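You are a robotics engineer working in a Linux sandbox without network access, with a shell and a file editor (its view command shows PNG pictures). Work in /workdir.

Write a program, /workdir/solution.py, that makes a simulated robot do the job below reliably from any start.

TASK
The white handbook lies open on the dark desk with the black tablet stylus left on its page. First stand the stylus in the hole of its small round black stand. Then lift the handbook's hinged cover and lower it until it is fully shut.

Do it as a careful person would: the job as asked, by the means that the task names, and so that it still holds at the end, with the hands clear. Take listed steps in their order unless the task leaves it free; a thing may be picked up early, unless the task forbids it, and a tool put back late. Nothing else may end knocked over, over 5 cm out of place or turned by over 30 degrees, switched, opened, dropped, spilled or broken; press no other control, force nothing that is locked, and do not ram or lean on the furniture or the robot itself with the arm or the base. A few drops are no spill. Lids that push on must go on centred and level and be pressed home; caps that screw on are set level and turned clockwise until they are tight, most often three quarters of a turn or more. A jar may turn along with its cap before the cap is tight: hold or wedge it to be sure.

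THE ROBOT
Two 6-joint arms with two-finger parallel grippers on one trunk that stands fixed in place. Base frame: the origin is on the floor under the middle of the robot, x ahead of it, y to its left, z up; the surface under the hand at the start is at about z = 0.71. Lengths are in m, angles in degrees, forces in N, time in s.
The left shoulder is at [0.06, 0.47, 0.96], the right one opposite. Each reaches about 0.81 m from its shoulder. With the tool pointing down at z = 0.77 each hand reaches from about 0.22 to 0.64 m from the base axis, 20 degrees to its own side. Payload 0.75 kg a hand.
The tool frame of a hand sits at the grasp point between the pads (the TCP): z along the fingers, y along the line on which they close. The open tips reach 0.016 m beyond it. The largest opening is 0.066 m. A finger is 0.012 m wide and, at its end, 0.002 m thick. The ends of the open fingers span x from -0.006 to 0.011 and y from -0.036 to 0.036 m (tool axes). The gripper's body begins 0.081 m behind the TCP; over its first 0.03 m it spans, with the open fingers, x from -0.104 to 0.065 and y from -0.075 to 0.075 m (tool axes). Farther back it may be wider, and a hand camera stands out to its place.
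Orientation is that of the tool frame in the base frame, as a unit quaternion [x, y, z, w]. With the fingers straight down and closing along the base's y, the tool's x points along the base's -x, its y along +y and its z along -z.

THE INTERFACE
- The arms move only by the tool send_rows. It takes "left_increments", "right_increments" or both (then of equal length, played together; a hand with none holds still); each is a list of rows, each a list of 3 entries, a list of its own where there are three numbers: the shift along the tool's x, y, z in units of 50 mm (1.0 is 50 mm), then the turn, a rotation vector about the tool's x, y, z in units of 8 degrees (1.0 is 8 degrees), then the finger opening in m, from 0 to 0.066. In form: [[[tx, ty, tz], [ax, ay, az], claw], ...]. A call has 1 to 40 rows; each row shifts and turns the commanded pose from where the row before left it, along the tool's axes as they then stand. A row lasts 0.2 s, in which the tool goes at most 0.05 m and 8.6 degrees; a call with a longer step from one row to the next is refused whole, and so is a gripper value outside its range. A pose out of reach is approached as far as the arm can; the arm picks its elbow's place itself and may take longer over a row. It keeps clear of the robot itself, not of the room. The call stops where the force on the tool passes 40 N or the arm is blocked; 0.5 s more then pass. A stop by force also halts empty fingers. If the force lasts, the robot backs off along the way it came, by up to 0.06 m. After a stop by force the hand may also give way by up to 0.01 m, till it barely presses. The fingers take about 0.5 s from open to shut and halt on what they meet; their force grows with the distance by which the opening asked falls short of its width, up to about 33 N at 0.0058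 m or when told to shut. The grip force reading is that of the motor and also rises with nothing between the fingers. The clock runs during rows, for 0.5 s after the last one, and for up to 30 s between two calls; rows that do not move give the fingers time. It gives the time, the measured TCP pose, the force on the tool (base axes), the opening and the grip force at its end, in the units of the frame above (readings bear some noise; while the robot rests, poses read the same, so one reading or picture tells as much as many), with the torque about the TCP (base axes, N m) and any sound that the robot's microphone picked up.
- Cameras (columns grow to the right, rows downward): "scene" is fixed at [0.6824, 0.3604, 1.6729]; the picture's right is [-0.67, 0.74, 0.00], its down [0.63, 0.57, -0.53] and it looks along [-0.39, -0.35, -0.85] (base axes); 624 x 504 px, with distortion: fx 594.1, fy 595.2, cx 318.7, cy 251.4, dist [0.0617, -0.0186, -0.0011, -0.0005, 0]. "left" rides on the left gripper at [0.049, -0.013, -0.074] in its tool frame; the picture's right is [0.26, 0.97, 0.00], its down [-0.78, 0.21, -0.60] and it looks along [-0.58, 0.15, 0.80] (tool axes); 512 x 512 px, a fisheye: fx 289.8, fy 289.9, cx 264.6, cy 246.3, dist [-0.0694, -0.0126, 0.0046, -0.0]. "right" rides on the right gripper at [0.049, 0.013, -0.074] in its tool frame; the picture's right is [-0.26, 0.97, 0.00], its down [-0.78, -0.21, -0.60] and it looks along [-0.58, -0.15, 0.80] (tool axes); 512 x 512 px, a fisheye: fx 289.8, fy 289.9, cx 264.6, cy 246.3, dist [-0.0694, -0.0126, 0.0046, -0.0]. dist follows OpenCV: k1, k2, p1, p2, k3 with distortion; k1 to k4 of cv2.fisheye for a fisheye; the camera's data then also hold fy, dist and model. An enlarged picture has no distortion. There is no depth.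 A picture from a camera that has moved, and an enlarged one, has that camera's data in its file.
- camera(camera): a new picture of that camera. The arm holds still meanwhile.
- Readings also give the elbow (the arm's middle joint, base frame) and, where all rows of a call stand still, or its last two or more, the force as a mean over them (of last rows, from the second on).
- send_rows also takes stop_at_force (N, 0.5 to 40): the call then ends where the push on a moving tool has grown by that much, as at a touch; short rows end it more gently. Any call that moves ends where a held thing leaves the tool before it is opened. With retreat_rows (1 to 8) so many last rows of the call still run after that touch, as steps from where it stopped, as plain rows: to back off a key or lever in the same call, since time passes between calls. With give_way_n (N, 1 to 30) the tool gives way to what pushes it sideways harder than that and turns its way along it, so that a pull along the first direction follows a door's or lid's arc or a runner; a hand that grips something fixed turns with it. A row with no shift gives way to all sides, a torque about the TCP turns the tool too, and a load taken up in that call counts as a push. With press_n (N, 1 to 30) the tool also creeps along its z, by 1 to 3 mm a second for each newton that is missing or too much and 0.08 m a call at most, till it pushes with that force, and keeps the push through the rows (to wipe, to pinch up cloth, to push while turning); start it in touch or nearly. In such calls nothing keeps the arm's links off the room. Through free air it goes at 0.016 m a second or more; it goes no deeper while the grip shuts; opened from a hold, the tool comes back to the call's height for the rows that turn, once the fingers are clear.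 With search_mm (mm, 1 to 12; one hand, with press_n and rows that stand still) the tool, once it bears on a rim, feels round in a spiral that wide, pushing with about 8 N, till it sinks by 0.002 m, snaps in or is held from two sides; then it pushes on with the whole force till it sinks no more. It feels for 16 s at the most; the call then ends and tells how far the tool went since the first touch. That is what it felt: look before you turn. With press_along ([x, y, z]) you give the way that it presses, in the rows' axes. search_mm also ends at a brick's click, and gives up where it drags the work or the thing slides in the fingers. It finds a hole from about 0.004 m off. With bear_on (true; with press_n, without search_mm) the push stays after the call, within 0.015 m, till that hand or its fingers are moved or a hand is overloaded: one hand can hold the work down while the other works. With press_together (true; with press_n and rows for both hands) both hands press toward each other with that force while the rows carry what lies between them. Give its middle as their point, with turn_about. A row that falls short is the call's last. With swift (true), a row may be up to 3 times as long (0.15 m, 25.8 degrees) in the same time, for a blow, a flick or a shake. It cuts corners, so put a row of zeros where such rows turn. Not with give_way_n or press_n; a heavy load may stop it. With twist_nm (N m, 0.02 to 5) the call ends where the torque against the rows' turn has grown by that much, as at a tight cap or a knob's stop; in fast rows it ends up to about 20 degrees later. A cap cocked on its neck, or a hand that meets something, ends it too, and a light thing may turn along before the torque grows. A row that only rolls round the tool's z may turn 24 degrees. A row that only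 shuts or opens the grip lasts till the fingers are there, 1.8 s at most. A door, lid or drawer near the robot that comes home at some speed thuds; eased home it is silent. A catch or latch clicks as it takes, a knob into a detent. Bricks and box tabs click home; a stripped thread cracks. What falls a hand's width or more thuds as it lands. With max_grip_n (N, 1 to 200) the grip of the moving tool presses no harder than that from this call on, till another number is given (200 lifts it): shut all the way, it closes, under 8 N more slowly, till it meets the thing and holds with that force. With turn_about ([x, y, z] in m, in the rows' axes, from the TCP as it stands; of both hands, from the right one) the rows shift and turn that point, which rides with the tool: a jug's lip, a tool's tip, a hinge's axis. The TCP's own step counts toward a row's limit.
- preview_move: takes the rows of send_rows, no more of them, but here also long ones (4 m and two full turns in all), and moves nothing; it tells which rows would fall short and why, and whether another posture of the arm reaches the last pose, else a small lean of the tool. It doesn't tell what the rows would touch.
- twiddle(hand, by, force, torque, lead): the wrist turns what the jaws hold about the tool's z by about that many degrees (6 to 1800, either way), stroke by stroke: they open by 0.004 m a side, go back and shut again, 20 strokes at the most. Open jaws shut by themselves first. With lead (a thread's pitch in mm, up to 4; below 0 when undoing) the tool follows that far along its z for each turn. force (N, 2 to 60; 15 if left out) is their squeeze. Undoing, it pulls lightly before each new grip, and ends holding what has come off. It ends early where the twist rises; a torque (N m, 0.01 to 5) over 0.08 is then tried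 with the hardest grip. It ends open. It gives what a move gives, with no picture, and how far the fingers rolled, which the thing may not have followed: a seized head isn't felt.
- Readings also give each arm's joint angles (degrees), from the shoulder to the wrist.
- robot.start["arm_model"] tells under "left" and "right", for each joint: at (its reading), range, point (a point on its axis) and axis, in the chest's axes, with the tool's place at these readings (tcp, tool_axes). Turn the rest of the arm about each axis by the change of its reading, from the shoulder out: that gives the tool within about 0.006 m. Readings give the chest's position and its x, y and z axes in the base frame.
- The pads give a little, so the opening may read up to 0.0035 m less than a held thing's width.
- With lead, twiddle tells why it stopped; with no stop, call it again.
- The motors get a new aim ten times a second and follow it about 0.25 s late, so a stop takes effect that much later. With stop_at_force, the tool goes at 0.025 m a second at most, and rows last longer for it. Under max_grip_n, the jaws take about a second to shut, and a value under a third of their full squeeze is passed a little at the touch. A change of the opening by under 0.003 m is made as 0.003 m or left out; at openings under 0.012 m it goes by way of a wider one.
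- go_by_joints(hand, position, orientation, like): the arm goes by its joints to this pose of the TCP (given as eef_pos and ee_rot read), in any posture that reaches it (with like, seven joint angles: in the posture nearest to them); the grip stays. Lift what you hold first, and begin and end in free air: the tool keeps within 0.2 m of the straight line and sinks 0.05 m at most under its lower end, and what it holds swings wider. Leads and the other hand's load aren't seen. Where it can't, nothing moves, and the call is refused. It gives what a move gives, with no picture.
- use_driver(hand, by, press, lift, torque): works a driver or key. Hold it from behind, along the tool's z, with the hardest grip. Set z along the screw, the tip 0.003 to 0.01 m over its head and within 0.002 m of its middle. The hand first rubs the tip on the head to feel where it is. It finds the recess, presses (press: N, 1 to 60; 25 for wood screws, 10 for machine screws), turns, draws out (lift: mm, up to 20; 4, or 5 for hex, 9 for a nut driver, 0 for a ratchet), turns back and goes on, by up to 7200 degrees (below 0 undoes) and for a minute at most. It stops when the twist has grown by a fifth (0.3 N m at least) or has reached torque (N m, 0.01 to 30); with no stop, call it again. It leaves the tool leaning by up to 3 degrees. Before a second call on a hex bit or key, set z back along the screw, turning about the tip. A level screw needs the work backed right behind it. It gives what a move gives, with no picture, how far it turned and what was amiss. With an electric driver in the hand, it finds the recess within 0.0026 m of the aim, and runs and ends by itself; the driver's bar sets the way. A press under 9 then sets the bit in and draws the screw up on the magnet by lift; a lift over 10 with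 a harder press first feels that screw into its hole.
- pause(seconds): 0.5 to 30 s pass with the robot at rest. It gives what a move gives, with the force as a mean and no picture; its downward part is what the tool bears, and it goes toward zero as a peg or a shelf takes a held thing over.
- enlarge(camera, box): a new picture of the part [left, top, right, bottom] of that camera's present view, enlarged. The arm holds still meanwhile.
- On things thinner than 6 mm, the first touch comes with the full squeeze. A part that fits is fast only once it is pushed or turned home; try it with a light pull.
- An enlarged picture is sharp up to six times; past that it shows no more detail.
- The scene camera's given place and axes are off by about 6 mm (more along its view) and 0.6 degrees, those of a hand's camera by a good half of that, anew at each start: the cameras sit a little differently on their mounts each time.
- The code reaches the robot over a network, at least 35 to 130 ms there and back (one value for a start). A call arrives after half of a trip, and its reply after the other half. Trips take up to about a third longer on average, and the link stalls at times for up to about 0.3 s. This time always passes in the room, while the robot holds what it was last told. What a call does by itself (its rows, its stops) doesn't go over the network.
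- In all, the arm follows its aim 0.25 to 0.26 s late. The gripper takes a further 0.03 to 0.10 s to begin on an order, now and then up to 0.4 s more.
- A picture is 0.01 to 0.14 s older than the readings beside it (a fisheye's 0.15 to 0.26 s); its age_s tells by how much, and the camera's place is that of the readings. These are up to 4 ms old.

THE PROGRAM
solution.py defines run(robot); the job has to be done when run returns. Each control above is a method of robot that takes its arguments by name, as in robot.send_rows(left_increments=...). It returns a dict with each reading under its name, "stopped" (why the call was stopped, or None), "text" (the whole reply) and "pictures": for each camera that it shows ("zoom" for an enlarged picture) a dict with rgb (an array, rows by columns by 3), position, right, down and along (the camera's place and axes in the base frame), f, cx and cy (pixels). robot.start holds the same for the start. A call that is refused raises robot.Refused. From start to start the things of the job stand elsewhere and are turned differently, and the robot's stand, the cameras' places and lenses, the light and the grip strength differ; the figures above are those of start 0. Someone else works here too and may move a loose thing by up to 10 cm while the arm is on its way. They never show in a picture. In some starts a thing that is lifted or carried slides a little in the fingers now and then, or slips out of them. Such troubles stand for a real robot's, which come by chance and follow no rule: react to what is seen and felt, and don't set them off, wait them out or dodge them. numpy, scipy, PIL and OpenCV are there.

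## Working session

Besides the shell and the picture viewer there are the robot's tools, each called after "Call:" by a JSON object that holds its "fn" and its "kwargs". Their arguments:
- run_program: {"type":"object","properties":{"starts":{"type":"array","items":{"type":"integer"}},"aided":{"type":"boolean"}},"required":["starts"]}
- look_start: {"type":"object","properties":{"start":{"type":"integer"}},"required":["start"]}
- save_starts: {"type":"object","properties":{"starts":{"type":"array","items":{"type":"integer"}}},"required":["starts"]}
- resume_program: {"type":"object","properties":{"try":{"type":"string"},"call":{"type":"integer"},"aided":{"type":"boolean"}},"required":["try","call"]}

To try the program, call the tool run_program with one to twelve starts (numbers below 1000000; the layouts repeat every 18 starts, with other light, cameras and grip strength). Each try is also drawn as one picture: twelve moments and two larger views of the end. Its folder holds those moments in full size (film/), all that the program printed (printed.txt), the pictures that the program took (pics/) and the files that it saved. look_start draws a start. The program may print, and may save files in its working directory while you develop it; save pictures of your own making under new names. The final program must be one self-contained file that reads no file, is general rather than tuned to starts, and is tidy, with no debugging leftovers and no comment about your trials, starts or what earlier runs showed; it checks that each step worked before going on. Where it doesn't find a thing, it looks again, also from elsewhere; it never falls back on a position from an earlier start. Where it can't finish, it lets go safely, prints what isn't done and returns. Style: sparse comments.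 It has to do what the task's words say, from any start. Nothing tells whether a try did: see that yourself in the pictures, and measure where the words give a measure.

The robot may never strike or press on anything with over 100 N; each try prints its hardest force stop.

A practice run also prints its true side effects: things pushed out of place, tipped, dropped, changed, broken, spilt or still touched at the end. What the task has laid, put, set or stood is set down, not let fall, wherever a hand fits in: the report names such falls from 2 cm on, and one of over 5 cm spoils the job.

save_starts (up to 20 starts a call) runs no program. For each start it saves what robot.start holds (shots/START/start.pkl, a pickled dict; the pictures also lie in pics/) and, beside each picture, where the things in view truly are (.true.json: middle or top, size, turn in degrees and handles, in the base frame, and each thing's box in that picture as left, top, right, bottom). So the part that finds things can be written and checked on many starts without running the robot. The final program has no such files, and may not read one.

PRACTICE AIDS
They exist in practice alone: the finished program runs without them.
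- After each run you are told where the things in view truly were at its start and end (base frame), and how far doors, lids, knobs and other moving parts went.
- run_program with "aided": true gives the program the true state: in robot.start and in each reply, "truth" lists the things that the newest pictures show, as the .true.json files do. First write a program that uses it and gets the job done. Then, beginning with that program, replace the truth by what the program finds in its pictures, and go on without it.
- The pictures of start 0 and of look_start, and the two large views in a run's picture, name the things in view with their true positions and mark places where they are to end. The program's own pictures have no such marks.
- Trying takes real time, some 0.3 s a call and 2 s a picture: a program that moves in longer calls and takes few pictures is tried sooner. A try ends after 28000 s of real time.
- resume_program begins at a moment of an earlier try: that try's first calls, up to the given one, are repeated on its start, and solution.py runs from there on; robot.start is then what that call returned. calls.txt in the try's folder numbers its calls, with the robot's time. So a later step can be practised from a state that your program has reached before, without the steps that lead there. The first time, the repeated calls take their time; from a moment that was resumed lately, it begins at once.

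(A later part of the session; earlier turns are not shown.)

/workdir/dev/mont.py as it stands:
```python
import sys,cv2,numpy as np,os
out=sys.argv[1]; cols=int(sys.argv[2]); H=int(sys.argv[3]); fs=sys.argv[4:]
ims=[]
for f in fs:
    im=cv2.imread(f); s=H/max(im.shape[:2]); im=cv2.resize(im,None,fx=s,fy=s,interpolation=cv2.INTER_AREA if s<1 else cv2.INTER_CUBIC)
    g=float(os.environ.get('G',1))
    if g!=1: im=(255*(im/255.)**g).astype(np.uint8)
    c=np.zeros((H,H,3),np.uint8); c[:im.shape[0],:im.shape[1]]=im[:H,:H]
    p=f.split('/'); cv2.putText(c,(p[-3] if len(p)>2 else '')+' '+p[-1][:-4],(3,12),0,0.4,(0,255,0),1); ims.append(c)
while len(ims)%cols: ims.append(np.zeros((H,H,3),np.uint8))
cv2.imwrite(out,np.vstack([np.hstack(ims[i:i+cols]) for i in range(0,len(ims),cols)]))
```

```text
truly, at the end (base frame, m): stylus middle [0.292, -0.147, 0.79], turned -169.0 degrees; pen stand middle [0.289, -0.148, 0.723], turned -122.0 degrees; handbook cover middle [0.39, 0.049, 0.725], turned to -0.0 degrees (shut 0.0, open 170.0); handbook middle [0.39, 0.05, 0.717], turned -90.0 degrees; felt cleaning block middle [0.56, 0.25, 0.726], turned -78.0 degrees; test button middle [0.582, 0.385, 0.746], slid to -0.0 (shut 0.0, open 0.002); high d piano key middle [0.596, -0.243, 0.734], turned to -0.0 degrees (shut 0.0, open 4.0); low a piano key middle [0.587, -0.18, 0.734], turned to -0.0 degrees (shut 0.0, open 4.0); high c piano key middle [0.598, -0.22, 0.734], turned to -0.0 degrees (shut 0.0, open 4.0); low b piano key middle [0.595, -0.201, 0.734], turned to -0.0 degrees (shut 0.0, open 4.0); low g piano key middle [0.584, -0.158, 0.734], turned to -0.0 degrees (shut 0.0, open 4.0); high e piano key middle [0.604, -0.265, 0.734], turned to -0.0 degrees (shut 0.0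, open 4.0); high f piano key middle [0.607, -0.283, 0.734], turned to -0.0 degrees (shut 0.0, open 4.0); high g piano key middle [0.606, -0.307, 0.734], turned to -0.0 degrees (shut 0.0, open 4.0); low f piano key middle [0.585, -0.135, 0.734], turned to -0.0 degrees (shut 0.0, open 4.0); high c sharp piano key middle [0.62, -0.229, 0.739], turned to -0.0 degrees (shut 0.0, open 4.0)
truly, parts that move: handbook cover turns from 0 (shut) to 170 (open) degrees: 170 at the start, -0 to 170 on the way, -0 at the end; low c piano key turns from 0 (shut) to 4 (open) degrees: -0 at the start, -0 to -0 on the way, -0 at the end; low d piano key turns from 0 (shut) to 4 (open) degrees: -0 at the start, -0 to -0 on the way, -0 at the end; low e piano key turns from 0 (shut) to 4 (open) degrees: -0 at the start, -0 to -0 on the way, -0 at the end; low c sharp piano key turns from 0 (shut) to 4 (open) degrees: -0 at the start, -0 to -0 on the way, -0 at the end; low f piano key turns from 0 (shut) to 4 (open) degrees: -0 at the start, -0 to -0 on the way, -0 at the end; low d sharp piano key turns from 0 (shut) to 4 (open) degrees: -0 at the start, -0 to -0 on the way, -0 at the end; low g piano key turns from 0 (shut) to 4 (open) degrees: -0 at the start, -0 to -0 on the way, -0 at the end
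NOTE 213.3 heard thud

start 53: the program ran to its end; ended at 242 s after 174 calls; force stops 0; side effects: none; picture: runs/022_start53/film.png
truly, at the start (base frame, m): stylus middle [0.344, 0.013, 0.73], turned -90.0 degrees; pen stand middle [0.381, -0.272, 0.723], turned 160.0 degrees; handbook cover middle [0.39, 0.269, 0.744], turned to 170.0 degrees (shut 0.0, open 170.0); handbook middle [0.39, 0.05, 0.717], turned -90.0 degrees; low d piano key middle [0.575, -0.095, 0.734], turned to -0.0 degrees (shut 0.0, open 4.0); low e piano key middle [0.583, -0.117, 0.734], turned to -0.0 degrees (shut 0.0, open 4.0); low c piano key middle [0.576, -0.072, 0.734], turned to -0.0 degrees (shut 0.0, open 4.0); low g piano key middle [0.584, -0.158, 0.734], turned to -0.0 degrees (shut 0.0, open 4.0); low f piano key middle [0.585, -0.135, 0.734], turned to -0.0 degrees (shut 0.0, open 4.0); low a piano key middle [0.587, -0.18, 0.734], turned to -0.0 degrees (shut 0.0, open 4.0); low d sharp piano key middle [0.601, -0.102, 0.739], turned to -0.0 degrees (shut 0.0, open 4.0); low c sharp piano key middle [0.598, -0.081, 0.739], turned to -0.0 degrees (shut 0.0, open 4.0); low f sharp piano key middle [0.607, -0.144, 0.739], turned to -0.0 degrees (shut 0.0, open 4.0); low b piano key middle [0.595, -0.201, 0.734], turned to -0.0 degrees (shut 0.0, open 4.0); low g sharp piano key middle [0.61, -0.165, 0.739], turned to -0.0 degrees (shut 0.0, open 4.0); high c piano key middle [0.598, -0.22, 0.734], turned to -0.0 degrees (shut 0.0, open 4.0)
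truly, at the end (base frame, m): stylus middle [0.382, -0.279, 0.79], turned -165.0 degrees; pen stand middle [0.382, -0.271, 0.723], turned 160.0 degrees; handbook cover middle [0.39, 0.05, 0.725], turned to -0.0 degrees (shut 0.0, open 170.0); handbook middle [0.39, 0.051, 0.717], turned -90.0 degrees; felt cleaning block middle [0.56, 0.25, 0.726], turned -78.0 degrees; low a piano key middle [0.587, -0.18, 0.734], turned to -0.0 degrees (shut 0.0, open 4.0); high d piano key middle [0.596, -0.243, 0.734], turned to -0.0 degrees (shut 0.0, open 4.0); low g piano key middle [0.584, -0.158, 0.734], turned to -0.0 degrees (shut 0.0, open 4.0); low b piano key middle [0.595, -0.201, 0.734], turned to -0.0 degrees (shut 0.0, open 4.0); high c piano key middle [0.598, -0.22, 0.734], turned to -0.0 degrees (shut 0.0, open 4.0); high e piano key middle [0.604, -0.265, 0.734], turned to -0.0 degrees (shut 0.0, open 4.0); low f piano key middle [0.585, -0.135, 0.734], turned to -0.0 degrees (shut 0.0, open 4.0); high f piano key middle [0.607, -0.283, 0.734], turned to -0.0 degrees (shut 0.0, open 4.0); high g piano key middle [0.606, -0.307, 0.734], turned to -0.0 degrees (shut 0.0, open 4.0); low e piano key middle [0.583, -0.117, 0.734], turned to -0.0 degrees (shut 0.0, open 4.0); low a sharp piano key middle [0.614, -0.186, 0.739], turned to -0.0 degrees (shut 0.0, open 4.0)
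truly, parts that move: handbook cover turns from 0 (shut) to 170 (open) degrees: 170 at the start, -0 to 170 on the way, -0 at the end; low d piano key turns from 0 (shut) to 4 (open) degrees: -0 at the start, -0 to -0 on the way, -0 at the end; low e piano key turns from 0 (shut) to 4 (open) degrees: -0 at the start, -0 to -0 on the way, -0 at the end; low c piano key turns from 0 (shut) to 4 (open) degrees: -0 at the start, -0 to -0 on the way, -0 at the end; low g piano key turns from 0 (shut) to 4 (open) degrees: -0 at the start, -0 to -0 on the way, -0 at the end; low f piano key turns from 0 (shut) to 4 (open) degrees: -0 at the start, -0 to -0 on the way, -0 at the end; low a piano key turns from 0 (shut) to 4 (open) degrees: -0 at the start, -0 to -0 on the way, -0 at the end; low d sharp piano key turns from 0 (shut) to 4 (open) degrees: -0 at the start, -0 to -0 on the way, -0 at the end
NOTE 211.8 heard thud

start 73: the program ran to its end; ended at 282 s after 214 calls; force stops 0; side effects: none; picture: runs/022_start73/film.png
truly, at the start (base frame, m): stylus middle [0.394, 0.013, 0.73], turned -90.0 degrees; pen stand middle [0.307, -0.194, 0.723], turned -151.0 degrees; handbook cover middle [0.44, 0.269, 0.744], turned to 170.0 degrees (shut 0.0, open 170.0); handbook middle [0.44, 0.05, 0.717], turned -90.0 degrees; low d piano key middle [0.625, -0.095, 0.734], turned to -0.0 degrees (shut 0.0, open 4.0); low c piano key middle [0.626, -0.072, 0.734], turned to -0.0 degrees (shut 0.0, open 4.0); low e piano key middle [0.633, -0.117, 0.734], turned to -0.0 degrees (shut 0.0, open 4.0); low f piano key middle [0.635, -0.135, 0.734], turned to -0.0 degrees (shut 0.0, open 4.0); low g piano key middle [0.634, -0.158, 0.734], turned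 to -0.0 degrees (shut 0.0, open 4.0); low c sharp piano key middle [0.648, -0.081, 0.739], turned to -0.0 degrees (shut 0.0, open 4.0); low d sharp piano key middle [0.651, -0.102, 0.739], turned to -0.0 degrees (shut 0.0, open 4.0); low a piano key middle [0.637, -0.18, 0.734], turned to -0.0 degrees (shut 0.0, open 4.0); low f sharp piano key middle [0.657, -0.144, 0.739], turned to -0.0 degrees (shut 0.0, open 4.0); low b piano key middle [0.645, -0.201, 0.734], turned to -0.0 degrees (shut 0.0, open 4.0); low g sharp piano key middle [0.66, -0.165, 0.739], turned to -0.0 degrees (shut 0.0, open 4.0)
truly, at the end (base frame, m): stylus middle [0.309, -0.199, 0.79], turned -169.0 degrees; pen stand middle [0.305, -0.195, 0.723], turned -151.0 degrees; handbook cover middle [0.44, 0.049, 0.725], turned to -0.0 degrees (shut 0.0, open 170.0); handbook middle [0.44, 0.05, 0.717], turned -90.0 degrees; felt cleaning block middle [0.61, 0.25, 0.726], turned -78.0 degrees; test button middle [0.632, 0.385, 0.746], slid to -0.0 (shut 0.0, open 0.002)
truly, parts that move: handbook cover turns from 0 (shut) to 170 (open) degrees: 170 at the start, -0 to 170 on the way, -0 at the end; low d piano key turns from 0 (shut) to 4 (open) degrees: -0 at the start, -0 to -0 on the way, -0 at the end; low c piano key turns from 0 (shut) to 4 (open) degrees: -0 at the start, -0 to -0 on the way, -0 at the end; low e piano key turns from 0 (shut) to 4 (open) degrees: -0 at the start, -0 to -0 on the way, -0 at the end; low f piano key turns from 0 (shut) to 4 (open) degrees: -0 at the start, -0 to -0 on the way, -0 at the end; low g piano key turns from 0 (shut) to 4 (open) degrees: -0 at the start, -0 to -0 on the way, -0 at the end; low c sharp piano key turns from 0 (shut) to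 4 (open) degrees: -0 at the start, -0 to -0 on the way, -0 at the end; low d sharp piano key turns from 0 (shut) to 4 (open) degrees: -0 at the start, -0 to -0 on the way, -0 at the end
NOTE 245.0 heard thud
```

```bash
cd /workdir && grep -a -v -E "^lift|^lower|^over" runs/022_start57/log.txt | cut -c1-190 | sed 's/\[[0-9]*\]//g' | head -90
```

```text
book [344.   -0.4   0.4] [17 24 22 22 22 21] t=None 
   mount left [-3.6  3.2  3.6] 56
   localise left [-1.2 -5.2 -1.6] [-2.  -1.7  0.9] [ 6 11  0 23 22 10] err [ 0.7 -6.9 -0.5] [-2.  -1.7  0.9] 
   mount right [-3.8  1.8  2.6] 56
   localise right [3.4 0.5 2.1] [ 1.7  1.3 -0.2] [15 22 19  6  0  0] err [1.7 2.4 0.8] [ 1.7  1.3 -0.2] 
book [344.   -0.4   0.4] [19 24 22 22 23 20] t=19.5 
   stand [ 377.5 -263.3  710.2] hole 1.0 20 43 12
stand [ 377.5 -263.3  710. ] t=19.5 
   lying [(array([296.4, -39.1, 729.5]), -180, 0.31), (array([301.2, -38.5, 729.5]), 1, 0.74)]
stylus [301.2 -38.5 729.5] 1 t=19.5 
grasp (0.055, 35.0)
   localise right [ 0.1 -0.5 -0.9] [-1.1  1.1 -0.8] [18  0 12  0 10  0] err [ 0.9  0.2 -1.3] [ 0.6  2.3 -1. ] 
   sight [ 0.5 -1.2 -1.9] [ 0.1 -0.2 -0.1] [1.  0.9 0.1] [ 0.  -0.  -0.9] 30 0.62 p [323.1 -38.2 778.5] t=28.6 
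   sight [ 0.1 -0.3 -0. ] [-0.1 -0.1 -0.1] [0.6 0.1 0. ] [-0.  -0.  -0.2] 20 0.72 p [321.2 -38.8 760.4] t=31.9 
   sight [-0.1  0.4  0.2] [ 0.1 -0.1 -0.1] [ 0.7  0.1 -0. ] [-0.  -0.  -0.1] 17 0.54 p [322.5 -35.8 744.3] t=38.0 
   miss [ 0.8 -1.9 -0.5]
   gripped 0.01 t=41.8 
STOPPED 43.9 stopped in row 6 (right hand): the held thing left the tool; the commanded pose is now the measured one
NOTE 43.9 heard thud
   localise right [ 5.3 10.1  2. ] [ 0.3 -2.8 -0.4] [23 21 22 16 10  0] err [11.   9.5 -1.1] [ 1.  -0.9 -1.7] 
   upright [ -0.7   3.7 -14.8] 0.06 3 0
   localise left [-0.9 -0.7  1.7] [-0.3  0.7  0.4] [22 22 21  3 11  0] err [-0.6 -7.8  1.3] [-2.3 -1.   1.2] 
   upright [-0.4  0.2  4. ] 0.17 3 3
   localise left [-0.9  2.3 -0.1] [ 0.6 -0.7  0.3] [22 16 23  9  8  0] err [-0.4 -4.9  0.5] [-1.7 -1.7  1.5] 
   upright [  4.2  -0.1 -15.6] 0.06 3 0
   localise left [ 1.7  0.5 -0.4] [-0.6  0.3 -0.5] [20 20  9 21 11 19] err [ 1.  -5.5 -0.2] [-2.2 -1.4  1. ] 
   upright [ 5.1  1.4 -8.6] 0.2 3 4
   upright [ -0.4   3.9 -14.9] 0.06 3 0
book [344.   -0.4   0.4] [20 23 23 23 22 21] t=81.8 
   stand [ 377.5 -263.3  710.2] hole 1.0 23 41 11
stand [ 377.5 -263.3  710. ] t=81.8 
   lying [(array([303. , -38.6, 729.5]), -177, 0.27), (array([308.6, -38.2, 729.5]), 3, 0.84)]
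stylus [308.6 -38.2 729.5] 3 t=81.8 
grasp (0.065, 35.0)
   localise right [-2.6 -8.   5.7] [-0.8  4.   0.3] [19  0 11  0 11  0] err [ 6.1  1.3 -0.7] [ 0.1  3.1 -1.5] 
   sight [-0.2 -0.2 -1.2] [-0.  -0.  -0.5] [4.3 2.1 0. ] [ 0.  -0.  -1.5] 30 0.72 p [319.3 -37.7 779.2] t=90.6 
   sight [-0.  -0.4 -0.8] [ 0.2 -0.2 -0.3] [0.9 0.  0. ] [-0.   0.  -0.2] 19 0.73 p [322.7 -34.4 760.4] t=97.9 
   sight [ 0.   0.6 -0.2] [ 0.1 -0.1 -0.3] [ 1.1  0.5 -0. ] [ 0.  -0.1 -0.1] 16 0.62 p [324.1 -36.3 743.5] t=107.1 
   miss [0.6 0.7 0.7]
   gripped 0.01 t=110.8 
STOPPED 113.4 stopped in row 7 (right hand): the held thing left the tool; the commanded pose is now the measured one
NOTE 113.4 heard thud
   localise right [1.  9.2 1.8] [ 0.5 -3.7  1. ] [22 22 21 17 13  0] err [11.3  9.6 -1.6] [ 0.9 -0.9 -1.5] 
   upright [ -0.3   3.3 -15.2] 0.04 2 0
   localise left [-1.3 -2.1  1.7] [-0.   0.5  0.2] [22 24 21  3 10  0] err [-0.6 -7.6  1.4] [-2.3 -0.9  1.2] 
   upright [-18.2  -6.4  14.5] 0.13 0 1
   localise left [-0.5  2.  -0.4] [ 0.6 -0.7  0.3] [20 12 22  9  6  0] err [-0.1 -5.   0.4] [-1.7 -1.6  1.5] 
   upright [ 4.7  0.6 -9.6] 0.11 4 0
   localise left [1.1 0.5 0.1] [-0.6  0.3 -0.5] [22 23 12 22 13 17] err [ 0.8 -5.6  0.2] [-2.2 -1.3  1. ] 
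   upright [  6.3   2.  -17.3] 0.13 2 2
   upright [ -1.    3.8 -14.8] 0.07 2 0
book [344.   -0.4   0.4] [20 23 23 20 22 24] t=150.6 
   stand [ 377.6 -263.3  710.3] hole 1.0 22 43 12
stand [ 377.6 -263.3  710. ] t=150.6 
   lying [(array([345.4, -30.5, 729.5]), 177, 0.34), (array([352.6, -31. , 729.5]), -3, 0.76)]
stylus [352.6 -31.  729.5] -3 t=150.6 
grasp (0.07500000000000001, 35.0)
   localise right [-3.8 -5.5  6.2] [-1.   4.2 -0.2] [19  0 19  0  7  0] err [ 4.9  3.3 -0.6] [-0.1  3.3 -1.7] 
   sight [-1.1 -0.3 -0.1] [ 0.2  0.2 -0.3] [ 0.2  2.6 -0. ] [-0.  -0.  -0.3] 27 0.01 p [354.6 -32.5 779.7] t=159.7 
book [344.   -0.4   0.3] [14 23 23 20 21 20] t=169.7 
   stand [ 377.5 -263.3  710.3] hole 1.0 23 42 12
stand [ 377.5 -263.3  710. ] t=169.7 
   lying [(array([326.4, -84.7, 729.5]), -20, 0.82), (array([320.4, -82.3, 729.5]), 160, 0.34)]
stylus [326.4 -84.7 729.5] -20 t=169.7 
grasp (0.07500000000000001, 35.0)
   localise right [ 0.1 -1.7  1.2] [ 0.2  0.5 -0.1] [19  0 17  0  0  0] err [ 4.7  1.5 -0.2] [ 0.1  3.8 -1.9] 
   sight [ 0.5 -1.1 -1.5] [ 0.1 -0.2 -0.3] [4.2 0.6 0.1] [-0.  -0.  -1.5] 33 0.57 p [327.6 -85.1 780.6] t=177.7 
   sight [ 0.6 -0.6 -1.3] [ 0.2 -0.4 -0.2] [0.1 0.1 0.1] [-0.  -0.  -0.1] 24 0.53 p [331.  -84.1 759.8] t=181.1 
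   sight [-0.1  0.1 -1. ] [ 0.  -0.2 -0.1] [-0.4  4.5 -0. ] [ 0.   0.  -2.5] 12 0.11 p [329.6 -85.3 744.3] t=191.1 
book [344.   -0.3   0.4] [15 22 23 20 21 24] t=201.2 
   stand [ 377.5 -263.3  710.3] hole 1.0 23 43 13
stand [ 377.5 -263.3  710. ] t=201.2 
   lying [(array([326.5, -84.8, 729.5]), -20, 0.8), (array([320.3, -82.1, 729.5]), 160, 0.35)]
stylus [326.5 -84.8 729.5] -20 t=201.2 
grasp (0.07500000000000001, 35.0)
   localise right [0. 0. 0.] [-0.1  0.2  0.8] [19  0 19  0  0  0] err [ 6.2  0.3 -2.5] [ 0.2  3.4 -1.6] 
   sight [-0.3  0.1  0.1] [ 0.  -0.1 -0.3] [ 4.2  0.4 -0. ] [-0.  -0.  -1.3] 34 0.64 p [327.  -82.3 780.9] t=209.4 
   sight [ 0.2 -0.4 -0.1] [ 0.1 -0.2 -0.4] [0.6 0.1 0. ] [-0.  -0.  -0.3] 24 0.57 p [329.7 -84.5 758.4] t=213.0 
   sight [-0.2  0.8 -0.3] [ 0.2  0.2 -0.7] [-0.6  0.4 -0. ] [-0.  -0.1 -0.6] 16 0.5 p [332.  -83.6 744.5] t=220.0 
   miss [-0.7 -0.3  0.2]
   gripped 0.01 t=223.8 
   localise right [1.  8.5 3.2] [ 0.3 -4.2  1.3] [16  5 23 21 18  0] err [10.7  7.9 -0.8] [ 1.  -0.8 -1.6] 
   stand [ 377.3 -263.4  710.1] hole 1.0 24 46 14
   upright [  0.7 -11.3  -0.3] 0.97 12 6
   localise left [-2.5 -2.   3.5] [-0.4  0.9 -0.3] [24 22 21  6 15  0] err [-2.9 -8.3  3.3] [-2.7 -0.4  0.8] 
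   stand [ 376.6 -263.2  710.9] hole 1.0 23 42 13
   upright [-3.7 -5.4  7.3] 0.91 9 6
   triangulate [-6.1 -1.  -9.7] [-0.2  0.3 -0.2] [ 0.  -0.1 -0.1  0.1 -0.   0.1] 0.81
aim [ 2.3 -9.6 66.9] [-0.3 -1. ] middle [  2.  -11.  143.4] t=239.8 
   stand [ 377.4 -263.3  710.1] hole 1.0 23 42 15
```

```bash
cd /workdir && grep -a -v -E "^lift|^lower|^over" runs/022_start56/log.txt | cut -c1-170 | sed 's/\[[0-9]*\]//g' | grep -a -v -E "localise|stand \[" | head -130
```

```text
book [381.2   0.1   0.6] [24 24 23 22 21 24] t=None 
   mount left [ 0.5 -1.2  2. ] 60
   mount right [0.7 1.7 4. ] 58
book [381.2   0.1   0.6] [24 24 24 23 23 22] t=18.2 
   lying [(array([334.4, -39.4, 729.5]), -179, 0.34), (array([338.7, -39.1, 729.5]), 1, 0.82)]
stylus [338.7 -39.1 729.5] 1 t=18.2 
grasp (0.07500000000000001, 35.0)
   sight [0.6 2.3 1.9] [-0.2  0.6 -0.1] [-0.1  0.8 -0.2] [-0.   0.  -0.4] 41 0.76 p [338.  -38.7 777.7] t=26.3 
   sight [-0.3  1.1  0.6] [-0.1  0.2 -0.1] [ 1.8  0.4 -0.1] [ 0.  -0.  -0.1] 34 0.73 p [340.  -38.1 760. ] t=27.9 
   sight [-0.7  1.4  0.6] [-0.   0.2  0.1] [-0.3  1.2 -0.1] [ 0.  -0.4  0.2] 30 0.69 p [340.7 -38.2 743.5] t=32.9 
   miss [-0.  -0.1 -0.1]
   gripped 0.01 t=36.6 
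   upright [3.4 2.  5.2] 0.38 8 2
   upright [ 2.7 -1.5  3.3] 0.91 9 6
   upright [-0.2  0.3  5.4] 0.28 6 1
   upright [-0.7 -0.2  4.5] 0.25 4 1
   upright [4.1 2.4 9.3] 0.38 8 1
   upright [ 4.9 -1.   7.2] 0.81 11 4
   upright [-0.2  0.3  9.3] 0.44 10 0
   upright [-0.2  0.2  8.2] 0.25 5 1
   upright [3.2 2.3 8.6] 0.31 7 2
   upright [ 4.1 -1.   6.7] 0.94 10 6
   upright [-0.4 -0.4  8. ] 0.41 10 0
   upright [1.3 0.7 7.7] 0.34 8 0
   upright [ -7.2  -2.8 -13.3] 0.09 1 0
   upright [ -2.3  -0.3 -17. ] 0.06 2 1
   upright [19.9  2.9  5.1] 0.15 0 2
   upright [-18.8 -10.5  -8.2] 0.11 4 0
   upright [ -6.6  -2.3 -13.1] 0.09 2 1
book [382.8   6.2   0.6] [24 24 22 23 24 23] t=193.7 
   lying [(array([371.7, -25.2, 729.5]), 178, 0.24), (array([379.9, -24.9, 729.5]), -1, 0.74)]
stylus [379.9 -24.9 729.5] -1 t=193.7 
grasp (0.07500000000000001, 35.0)
   sight [-1.1  2.9  2.7] [-0.2  0.5 -0.1] [-0.7 -1.2 -0.2] [0.  0.  0.3] 37 0.73 p [379.4 -23.5 778.5] t=202.3 
   sight [-1.1  2.3  1.4] [-0.1  0.5 -0.2] [ 1.3  1.  -0.2] [-0.  -0.1 -0.2] 25 0.78 p [378.7 -24.6 760.2] t=203.7 
   sight [-0.2  1.4  1.1] [ 0.1  0.4 -0.2] [ 0.6  0.7 -0.1] [-0.  -0.2 -0.1] 17 0.55 p [379.5 -27.1 744. ] t=207.7 
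   miss [ 1.7  1.5 -0.8]
   gripped 0.01 t=211.3 
   upright [1.8 0.4 9. ] 0.53 10 2
   upright [ 2.5 -1.4  7.8] 0.75 9 3
   triangulate [ 2.5  2.  -8.9] [-0.6  7.8 -0.8] [-0.4  0.5 -0.2  0.3 -0.4  0.3] 0.43
aim [ 3.8  0.2 73.7] [ 0.2 -8.2] middle [  4.  -10.8 149.4] t=229.9 
   upright [ 0.5 -0.4  0. ] 0.69 6 5
   upright [ 1.  -0.7 -0.5] 0.44 6 1
   upright [ 1.9  2.2 10.2] 0.31 3 0
   upright [-0.3 -0.3  0.8] 0.62 8 1
   triangulate [2.2 0.9 2.5] [ 0.9 -7.5  1.2] [-0.4  0.5 -0.2  0.5 -0.5  0.2] 0.34
aim [ 0.1  0.7 54.7] [0.3 7.8] middle [  0.5  11.1 130.4] t=242.1 
   upright [-1.1 -1.4 -0.7] 0.38 9 0
   upright [-0.4 -0.1 -0.1] 0.81 9 5
   upright [ 0.8  0.6 -2. ] 0.5 5 1
   triangulate [ 1.  -0.9 -0.8] [-0.8  4.1 -1.1] [ 0.2 -0.2  0.  -0.2  0.2  0. ] 0.44
aim [ 1.3  0.6 57.4] [-0.8 -3.9] middle [  0.2  -4.6 133.7] t=248.9 
   upright [0.4 0.1 0.3] 0.44 8 2
   upright [-1.1 -1.1  1.2] 0.5 9 1
   upright [ 0.2 -1.   0.7] 0.78 6 6
   triangulate [0.7 0.5 1.6] [ 0.9 -8.2  1.3] [ 0.6 -0.6  0.2 -0.5  0.5 -0.3] 0.34
aim [ 1.6 -2.9 55.8] [-0.3  8.4] middle [  1.3   8.3 131.5] t=258.4 
   upright [-1.  -0.4 -0.3] 0.97 11 6
   upright [ 0.6  1.6 -0.9] 0.41 6 0
   upright [-1.5 -0.5 -0.1] 0.44 10 2
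   upright [ 1.6  0.1 -5.7] 0.41 1 4
   upright [-0.3 -0.8 16.9] 0.25 2 4
   upright [ 8.7  0.2 16.8] 0.75 10 3
   upright [12.6  6.1  0.5] 0.12 1 0
   upright [-1.6 -2.8  4.6] 0.28 3 4
   upright [ 0.9 -0.4 13.9] 0.59 9 6
   upright [ 3.4 -0.5 12.6] 0.81 10 4
   triangulate [ 5.8  3.4 -8.6] [ 0.3 -2.6  0.4] [ 0.  -0.1  0.1  0.   0.   0.1] 0.49
aim [ 3.4 -4.3 75.7] [0.  2.6] middle [  3.4  -0.8 152.1] t=325.7 
   upright [-0.3 -0.1  0. ] 0.88 11 4
   upright [0.4 1.8 0.8] 0.41 8 2
   upright [-0.2  2.4  5.2] 0.44 3 4
   upright [-1.  -0.5  0.3] 0.53 10 2
   triangulate [-0.1 -0.8  0.9] [-0.1 -3.6 -0.3] [-0.3  0.3 -0.2  0.3 -0.3  0.2] 0.32
aim [ 0.9 -1.7 55.8] [-0.9  3.6] middle [ -0.4   3.2 132.2] t=335.0 
   upright [ 0.8 -0.9  0. ] 0.69 12 1
   upright [-0.2 -0.1  0.2] 0.84 11 5
   triangulate [ 1.  -0.4 -0.6] [-0.3  2.2 -0.5] [-0.2  0.2  0.1  0.2 -0.2 -0.1] 0.3
   upright [ 1.8  0.5 -0.9] 0.53 9 0
   triangulate [ 1.1 -0.3 -1.3] [-0.4  6.  -0.7] [ 0.5 -0.7  0.3 -0.6  0.7 -0.3] 0.17
   triangulate [ 1.5 -0.4 -1.3] [-0.5  6.7 -0.9] [ 0.2 -0.3  0.3 -0.3  0.3 -0.3] 0.45
aim [-2.7  3.1 56.8] [ 0.5 -6.4] middle [ -1.9  -5.5 132.8] t=341.5 
   drift left [-0.1 -0.4  3.1] 343.0
   upright [ 0.7  0.6 -0.2] 0.41 9 1
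   upright [ 0.1 -1.3 -0.2] 0.69 11 2
   upright [ 0.5 -0.5 -0.2] 0.91 10 5
   triangulate [-0.6  0.5  0.4] [ 0.4 -3.1  0.6] [ 0.3 -0.2  0.2 -0.2  0.2 -0.2] 0.31
aim [ 1.9 -0.9 55.1] [-0.4  3.2] middle [  1.3   3.4 131.5] t=351.3 
sunk [ 1.9  0.9 -0.2] 0.01 t=369.2 
   still there 1.75
released t=374.2 
   upright [  3.9  -0.6 -19.4] 0.61 4 5
   upright [  2.2   1.8 -16.3] 0.59 5 0
cover 1.0 0.31 [10. 10. 10.] 0.0 t=400.8 
book [382.8   6.2   0.6] [24 24 23 23 24 23] t=400.8 
   cover plan 0.03 -0.06 0.0 room 27 gap 0.04
cover 0.16 0.67 [10. 10. 10.] 0.01 t=452.8 
NOTE 486.0 heard thud
cover 0.02 1.0 [-0.3 10.  10. ] 0.59 t=503.9 
cover -0.0 1.0 [ 8. 10. 10.] 0.55 t=510.0 
   upright [  4.   -0.6 -18.9] 0.67 6 4
   upright [  3.2   0.6 -11.2] 0.65 8 0
```

```bash
cd /workdir && grep -a -v -E "^lift|^lower|^over" runs/022_start56/log.txt | cut -c1-150 | sed -n 17,85p; head -c 1500 runs/022_start57/calls.txt; ls runs/022_start56
```

```text
   gripped 0.01 t=36.6 
[14]   localise right [-3.3 -5.5 -9.7] [-2.2 -0.8 -1.3] [14 15 17  2 14  6] err [-15.1   2.8  -8.1] [-2.3 -1.5  2.1] 
[15]   stand [ 486.2 -246.1  709.9] hole 0.58 1 5 2
[16]   localise left [ 1.5 -0.6 -2.6] [-1.   0.2 -0.4] [24 23 24  0 14  0] err [-10.3  -9.   -1.5] [-2.4 -1.2  1.3] 
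[17]   stand [ 484.3 -244.7  709.9] hole 1.0 21 44 10
[18]   upright [3.4 2.  5.2] 0.38 8 2
[19]   localise left [-2.9  1.6  1.5] [ 0.5 -0.7  0.7] [24 21 23  3 10  0] err [-11.6  -6.6  -0.3] [-1.9 -2.   2. ] 
[20]   stand [ 483.7 -243.8  709.9] hole 1.0 18 21 12
[21]   upright [ 2.7 -1.5  3.3] 0.91 9 6
[22]   localise left [-0.4 -2.2  1.2] [-0.5  1.1 -1. ] [24 23 21  3 10  0] err [-13.7 -10.3  -0.1] [-2.3 -0.8  1. ] 
[23]   stand [ 482.8 -244.3  710. ] hole 1.0 22 29 9
[24]   upright [-0.2  0.3  5.4] 0.28 6 1
[25]   localise left [-0.5  2.3  1.8] [ 0.4 -1.1  1. ] [24 12 24  0  2  0] err [-12.2  -7.    2.2] [-2.  -2.   1.9] 
[26]   stand [ 483.2 -243.9  710.1] hole 1.0 22 34 11
[27]   upright [-0.7 -0.2  4.5] 0.25 4 1
[28]   stand [ 582.7 -127.5  710.1] hole 0.42 2 3 1
[29]   stand [ 454.9 -165.2  710. ] hole 0.88 5 4 0
[30]   stand [ 463. -193.  710.] hole 0.7 9 4 1
[31]   stand [ 581.3 -193.4  710. ] hole 0.62 6 2 0
[32]   localise left [ 1.9 -2.2 -3.7] [-0.5  0.5 -0.2] [23 24 24  1 10  0] err [-11.2  -9.8  -1.2] [-2.5 -1.4  1.7] 
[33]   stand [ 485.5 -245.7  710.3] hole 1.0 24 41 9
stand [ 485.5 -245.7  710. ] t=69.3 
[34]   localise right [-0.6  0.4 -1.6] [0.4 0.1 0.1] [17 16 18  6 14  5] err [-15.9   3.8  -9.5] [-1.9 -1.4  2.2] 
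[35]   stand [ 485.7 -244.2  710. ] hole 0.45 7 3 2
[36]   localise left [ 0.1 -0.2 -0.7] [ 0.1  0.  -0.4] [24 24 21  0 17  0] err [-11.4 -10.2  -2. ] [-2.4 -1.4  1.3] 
[37]   stand [ 484.7 -245.1  710. ] hole 1.0 22 42 13
[38]   upright [4.1 2.4 9.3] 0.38 8 1
[39]   localise left [-0.6  3.1  3.2] [ 0.6 -0.5  0.9] [21 23 23  1  9  0] err [-10.4  -6.3   0.8] [-1.8 -2.   2.2] 
[40]   stand [ 485.6 -245.3  710.2] hole 1.0 24 23 9
[41]   upright [ 4.9 -1.   7.2] 0.81 11 4
[42]   localise left [-1.5 -1.4  1.1] [-0.6  1.2 -1.2] [24 24 22  3 11  0] err [-13.8  -9.6   1. ] [-2.4 -0.8  1. ] 
[43]   stand [ 484.6 -244.5  710.4] hole 1.0 21 30 6
[44]   upright [-0.2  0.3  9.3] 0.44 10 0
[45]   localise left [-0.3  1.7  0.8] [ 0.5 -1.1  1. ] [24 11 23  0  1  0] err [-12.1  -6.8   2.1] [-1.9 -1.8  1.9] 
[46]   stand [ 484.7 -244.5  710.3] hole 1.0 21 31 11
[47]   upright [-0.2  0.2  8.2] 0.25 5 1
[48]   stand [ 581.5 -127.3  710. ] hole 0.38 2 4 1
[49]   stand [ 501.7 -256.7  710. ] hole 0.67 4 4 1
[50]   stand [ 581.2 -193.5  710. ] hole 0.65 7 3 0
[51]   stand [ 463.4 -192.9  709.9] hole 0.78 9 2 3
[52]   localise left [ 0.6 -2.2 -3.2] [-0.6  0.3 -0.2] [23 23 24  2  9  0] err [-12.2  -9.6  -0.6] [-2.5 -1.5  1.7] 
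[53]   stand [ 485.7 -245.9  711. ] hole 1.0 23 44 7
stand [ 485.7 -245.9  710. ] t=102.1 
[54]   localise right [ 1.6 -0.4  0.3] [-0.   0.2  0. ] [15 14 14  7 14  4] err [-14.5   3.3  -9.2] [-1.9 -1.2  2.2] 
[55]   stand [ 487.5 -244.9  710. ] hole 0.35 8 2 5
[56]   localise left [ 0.7  0.2 -1.5] [ 0.1  0.  -0.4] [24 24 24  0 17  0] err [-11.8  -9.7  -2.2] [-2.4 -1.5  1.3] 
[57]   stand [ 485.5 -246.1  710.3] hole 1.0 22 42 9
[58]   upright [3.2 2.3 8.6] 0.31 7 2
[59]   localise left [-1.7  2.2  2.9] [ 0.6 -0.7  0.8] [22 24 24  2 10  0] err [-11.9  -6.7   0.4] [-1.8 -2.2  2. ] 
[60]   stand [ 485.9 -245.1  710.1] hole 1.0 20 22 10
[61]   upright [ 4.1 -1.   6.7] 0.94 10 6
[62]   localise left [ 0.4 -1.6  0.7] [-0.5  1.4 -1.1] [23 21 20  3 10  0] err [-13.5  -9.9  -0.1] [-2.4 -0.8  0.9] 
[63]   stand [ 485.4 -245.2  710.5] hole 1.0 23 29 8
[64]   upright [-0.4 -0.4  8. ] 0.41 10 0
[65]   localise left [-0.7  1.9  1.8] [ 0.4 -1.1  1. ] [24 11 24  0  2  0] err [-12.1  -6.9   2.1] [-1.9 -2.   1.9] 
[66]   stand [ 484.8 -244.4  710.4] hole 1.0 22 34 10
[67]   upright [1.3 0.7 7.7] 0.34 8 0
[68]   stand [ 582.4 -127.3  710. ] hole 0.41 4 3 1
[69]   stand [ 500.3 -255.1  710. ] hole 0.7 4 0 3
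[70]   stand [ 453.4 -164.7  710. ] hole 0.9 6 5 0
[71]   stand [ 581.3 -193.6  710. ] hole 0.68 6 6 0
[72]   localise left [ 1.9 -2.2 -3.7] [-0.5  0.6 -0.3] [22 22 24  1  9  0] err [-11.1  -9.8  -1.2] [-2.5 -1.4  1.7] 
[73]   stand [ 485.5 -245.6  710.2] hole 1.0 22 45 9
stand [ 485.5 -245.6  710. ] t=134.9 
[74]   localise right [ 1.8 -3.7  6.8] [ 2.3 -1.5  1.9] [17  0 19  0 13  0] err [-11.6   3.4  -0.7] [ 0.3 -2.8  4.1] 
[75]   upright [ -7.2  -2.8 -13.3] 0.09 1 0
[76]   localise left [-1.2 -3.6 -0.6] [-0.1  0.  -0.2] [19 23 24  3 11  0] err [-12.5 -13.6  -1.7] [-2.6 -1.3  1.5] 
[77]   upright [ -2.3  -0.3 -17. ] 0.06 2 1
[78]   localise left [-2.   1.3  1.5] [ 0.5 -0.6  0.5] [18 16 19 10  8  0] err [-13.3 -11.8  -0.8] [-2.1 -2.   2. ] 
1 0.2 s camera
2 3.2 s send_rows
3 4.6 s send_rows
4 4.7 s camera
5 4.8 s camera
6 7.7 s send_rows
7 9.3 s send_rows
8 12.0 s send_rows
9 13.4 s send_rows
10 13.5 s camera
11 13.6 s camera
12 16.5 s send_rows
13 19.5 s send_rows
14 19.6 s camera
15 20.1 s camera
16 20.7 s enlarge
17 20.9 s camera
18 21.2 s enlarge
19 24.5 s send_rows
20 26.3 s send_rows
21 26.4 s camera
22 27.6 s send_rows
23 28.6 s send_rows
24 28.7 s camera
25 30.0 s send_rows
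26 31.9 s send_rows
27 32.0 s camera
28 33.1 s send_rows
29 34.1 s send_rows
30 35.1 s send_rows
31 36.0 s send_rows
32 37.0 s send_rows
33 38.0 s send_rows
34 38.1 s camera
35 39.8 s send_rows
36 41.8 s send_rows
37 43.9 s send_rows
38 50.7 s send_rows
39 50.8 s camera
40 51.9 s send_rows
41 54.3 s send_rows
42 57.1 s send_rows
43 62.3 s send_rows
44 62.4 s camera
45 62.5 s enlarge
46 69.0 s send_rows
47 69.1 s camera
48 69.2 s camera
49 69.3 s enlarge
50 71.6 s send_rows
51 71.8 s camera
52 72.0 s camera
53 72.1 s enlarge
54 79.0 s send_rows
55 79.0 s camera
56 79.2 s camera
57 79.3 s enlarge
58 81.8 s send_rows
59 81.9 s camera
60 82.0 s enlarge
61 82.3 s camera
62 82.8 s camera
63 83.5 s enlarge
64 83.6 s camera
65 84.0 s enlarge
66 87.3 s send_rows
67 89.0 s send_rows
68 89.1 s camera
69 90.6 s send_rows
70 90.6 s camera
71 92.0 s send_rows
72 94.0 s send_rows
73 95.9 s send_rows
74 96.9 s send_rows
75 97.9 s send_rows
76 98.0 s camera
77 99.1 s send_rows
78 101.1 s send_rows
79 102.1 s send_rows
80 103.2 s send_rows
81 104.2 s scalls.txt
film
film.png
fit001.jpg
fit002.jpg
fit003.jpg
fit004.jpg
fit005.jpg
fit006.jpg
fit007.jpg
fit008.jpg
fit009.jpg
fit010.jpg
fit011.jpg
fit012.jpg
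fit013.jpg
fit014.jpg
fit015.jpg
fit016.jpg
fit017.jpg
fit018.jpg
fit019.jpg
fit020.jpg
fit021.jpg
fit022.jpg
fit023.jpg
fit024.jpg
fit025.jpg
fit026.jpg
fit027.jpg
fit028.jpg
fit029.jpg
fit030.jpg
fit031.jpg
fit032.jpg
fit033.jpg
fit034.jpg
fit035.jpg
fit036.jpg
fit037.jpg
fit038.jpg
fit039.jpg
fit040.jpg
fit041.jpg
fit042.jpg
fit043.jpg
fit044.jpg
fit045.jpg
fit046.jpg
fit047.jpg
fit048.jpg
fit049.jpg
fit050.jpg
fit051.jpg
fit052.jpg
fit053.jpg
fit054.jpg
fit055.jpg
fit056.jpg
fit057.jpg
fit058.jpg
fit059.jpg
fit060.jpg
fit061.jpg
fit062.jpg
fit063.jpg
fit064.jpg
fit065.jpg
fit066.jpg
fit067.jpg
fit068.jpg
fit069.jpg
fit070.jpg
fit071.jpg
fit072.jpg
fit073.jpg
fit074.jpg
fit075.jpg
fit076.jpg
fit077.jpg
fit078.jpg
fit079.jpg
fit080.jpg
fit081.jpg
fit082.jpg
fit083.jpg
fit084.jpg
fit085.jpg
fit086.jpg
fit087.jpg
fit088.jpg
fit089.jpg
fit090.jpg
fit091.jpg
fit092.jpg
fit093.jpg
fit094.jpg
fit095.jpg
fit096.jpg
fit097.jpg
fit098.jpg
fit099.jpg
fit100.jpg
fit101.jpg
fit102.jpg
fit103.jpg
fit104.jpg
fit105.jpg
fit106.jpg
fit107.jpg
fit108.jpg
fit109.jpg
fit110.jpg
fit111.jpg
fit112.jpg
fit113.jpg
fit114.jpg
fit115.jpg
fit116.jpg
fit117.jpg
fit118.jpg
fit119.jpg
fit120.jpg
fit121.jpg
fit122.jpg
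fit123.jpg
fit124.jpg
fit125.jpg
fit126.jpg
fit127.jpg
fit128.jpg
fit129.jpg
fit130.jpg
fit131.jpg
fit132.jpg
fit133.jpg
fit134.jpg
fit135.jpg
fit136.jpg
fit137.jpg
fit138.jpg
fit139.jpg
fit140.jpg
fit141.jpg
fit142.jpg
fit143.jpg
fit144.jpg
fit145.jpg
fit146.jpg
fit147.jpg
fit148.jpg
fit149.jpg
fit150.jpg
fit151.jpg
fit152.jpg
fit153.jpg
fit154.jpg
fit155.jpg
fit156.jpg
fit157.jpg
fit158.jpg
fit159.jpg
fit160.jpg
fit161.jpg
fit162.jpg
fit163.jpg
fit164.jpg
fit165.jpg
fit166.jpg
fit167.jpg
fit168.jpg
fit169.jpg
fit170.jpg
fit171.jpg
fit172.jpg
fit173.jpg
fit174.jpg
fit175.jpg
fit176.jpg
fit177.jpg
fit178.jpg
fit179.jpg
fit180.jpg
fit181.jpg
fit182.jpg
fit183.jpg
fit184.jpg
fit185.jpg
fit186.jpg
fit187.jpg
fit188.jpg
fit189.jpg
fit190.jpg
fit191.jpg
fit192.jpg
fit193.jpg
fit194.jpg
fit195.jpg
fit196.jpg
fit197.jpg
fit198.jpg
fit199.jpg
fit200.jpg
fit201.jpg
fit202.jpg
fit203.jpg
fit204.jpg
fit205.jpg
fit206.jpg
fit207.jpg
fit208.jpg
fit209.jpg
fit210.jpg
fit211.jpg
fit212.jpg
fit213.jpg
fit214.jpg
fit215.jpg
fit216.jpg
fit217.jpg
fit218.jpg
fit219.jpg
fit220.jpg
fit221.jpg
fit222.jpg
fit223.jpg
fit224.jpg
fit225.jpg
fit226.jpg
fit227.jpg
fit228.jpg
log.txt
pics
printed.txt
solution.py
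```

View /workdir/runs/022_start56/film.png

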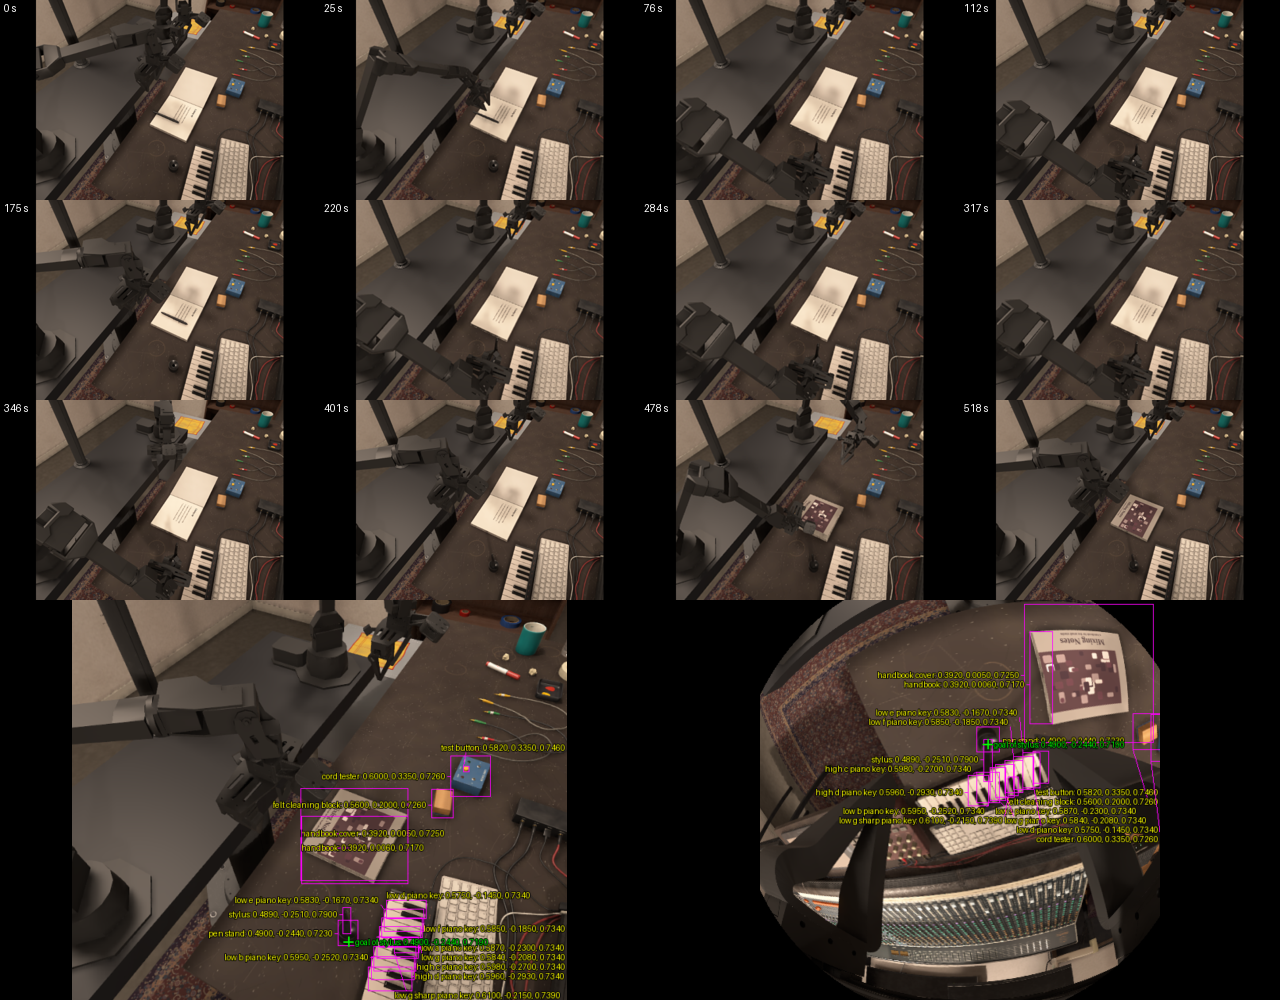

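```bash
cd /workdir/runs/022_start56 && python3 ../../dev/mont.py /tmp/m.png 5 390 fit015.jpg fit018.jpg fit021.jpg fit024.jpg fit027.jpg fit016.jpg fit038.jpg fit044.jpg fit047.jpg fit074.jpg
```

```text
(no output)
```

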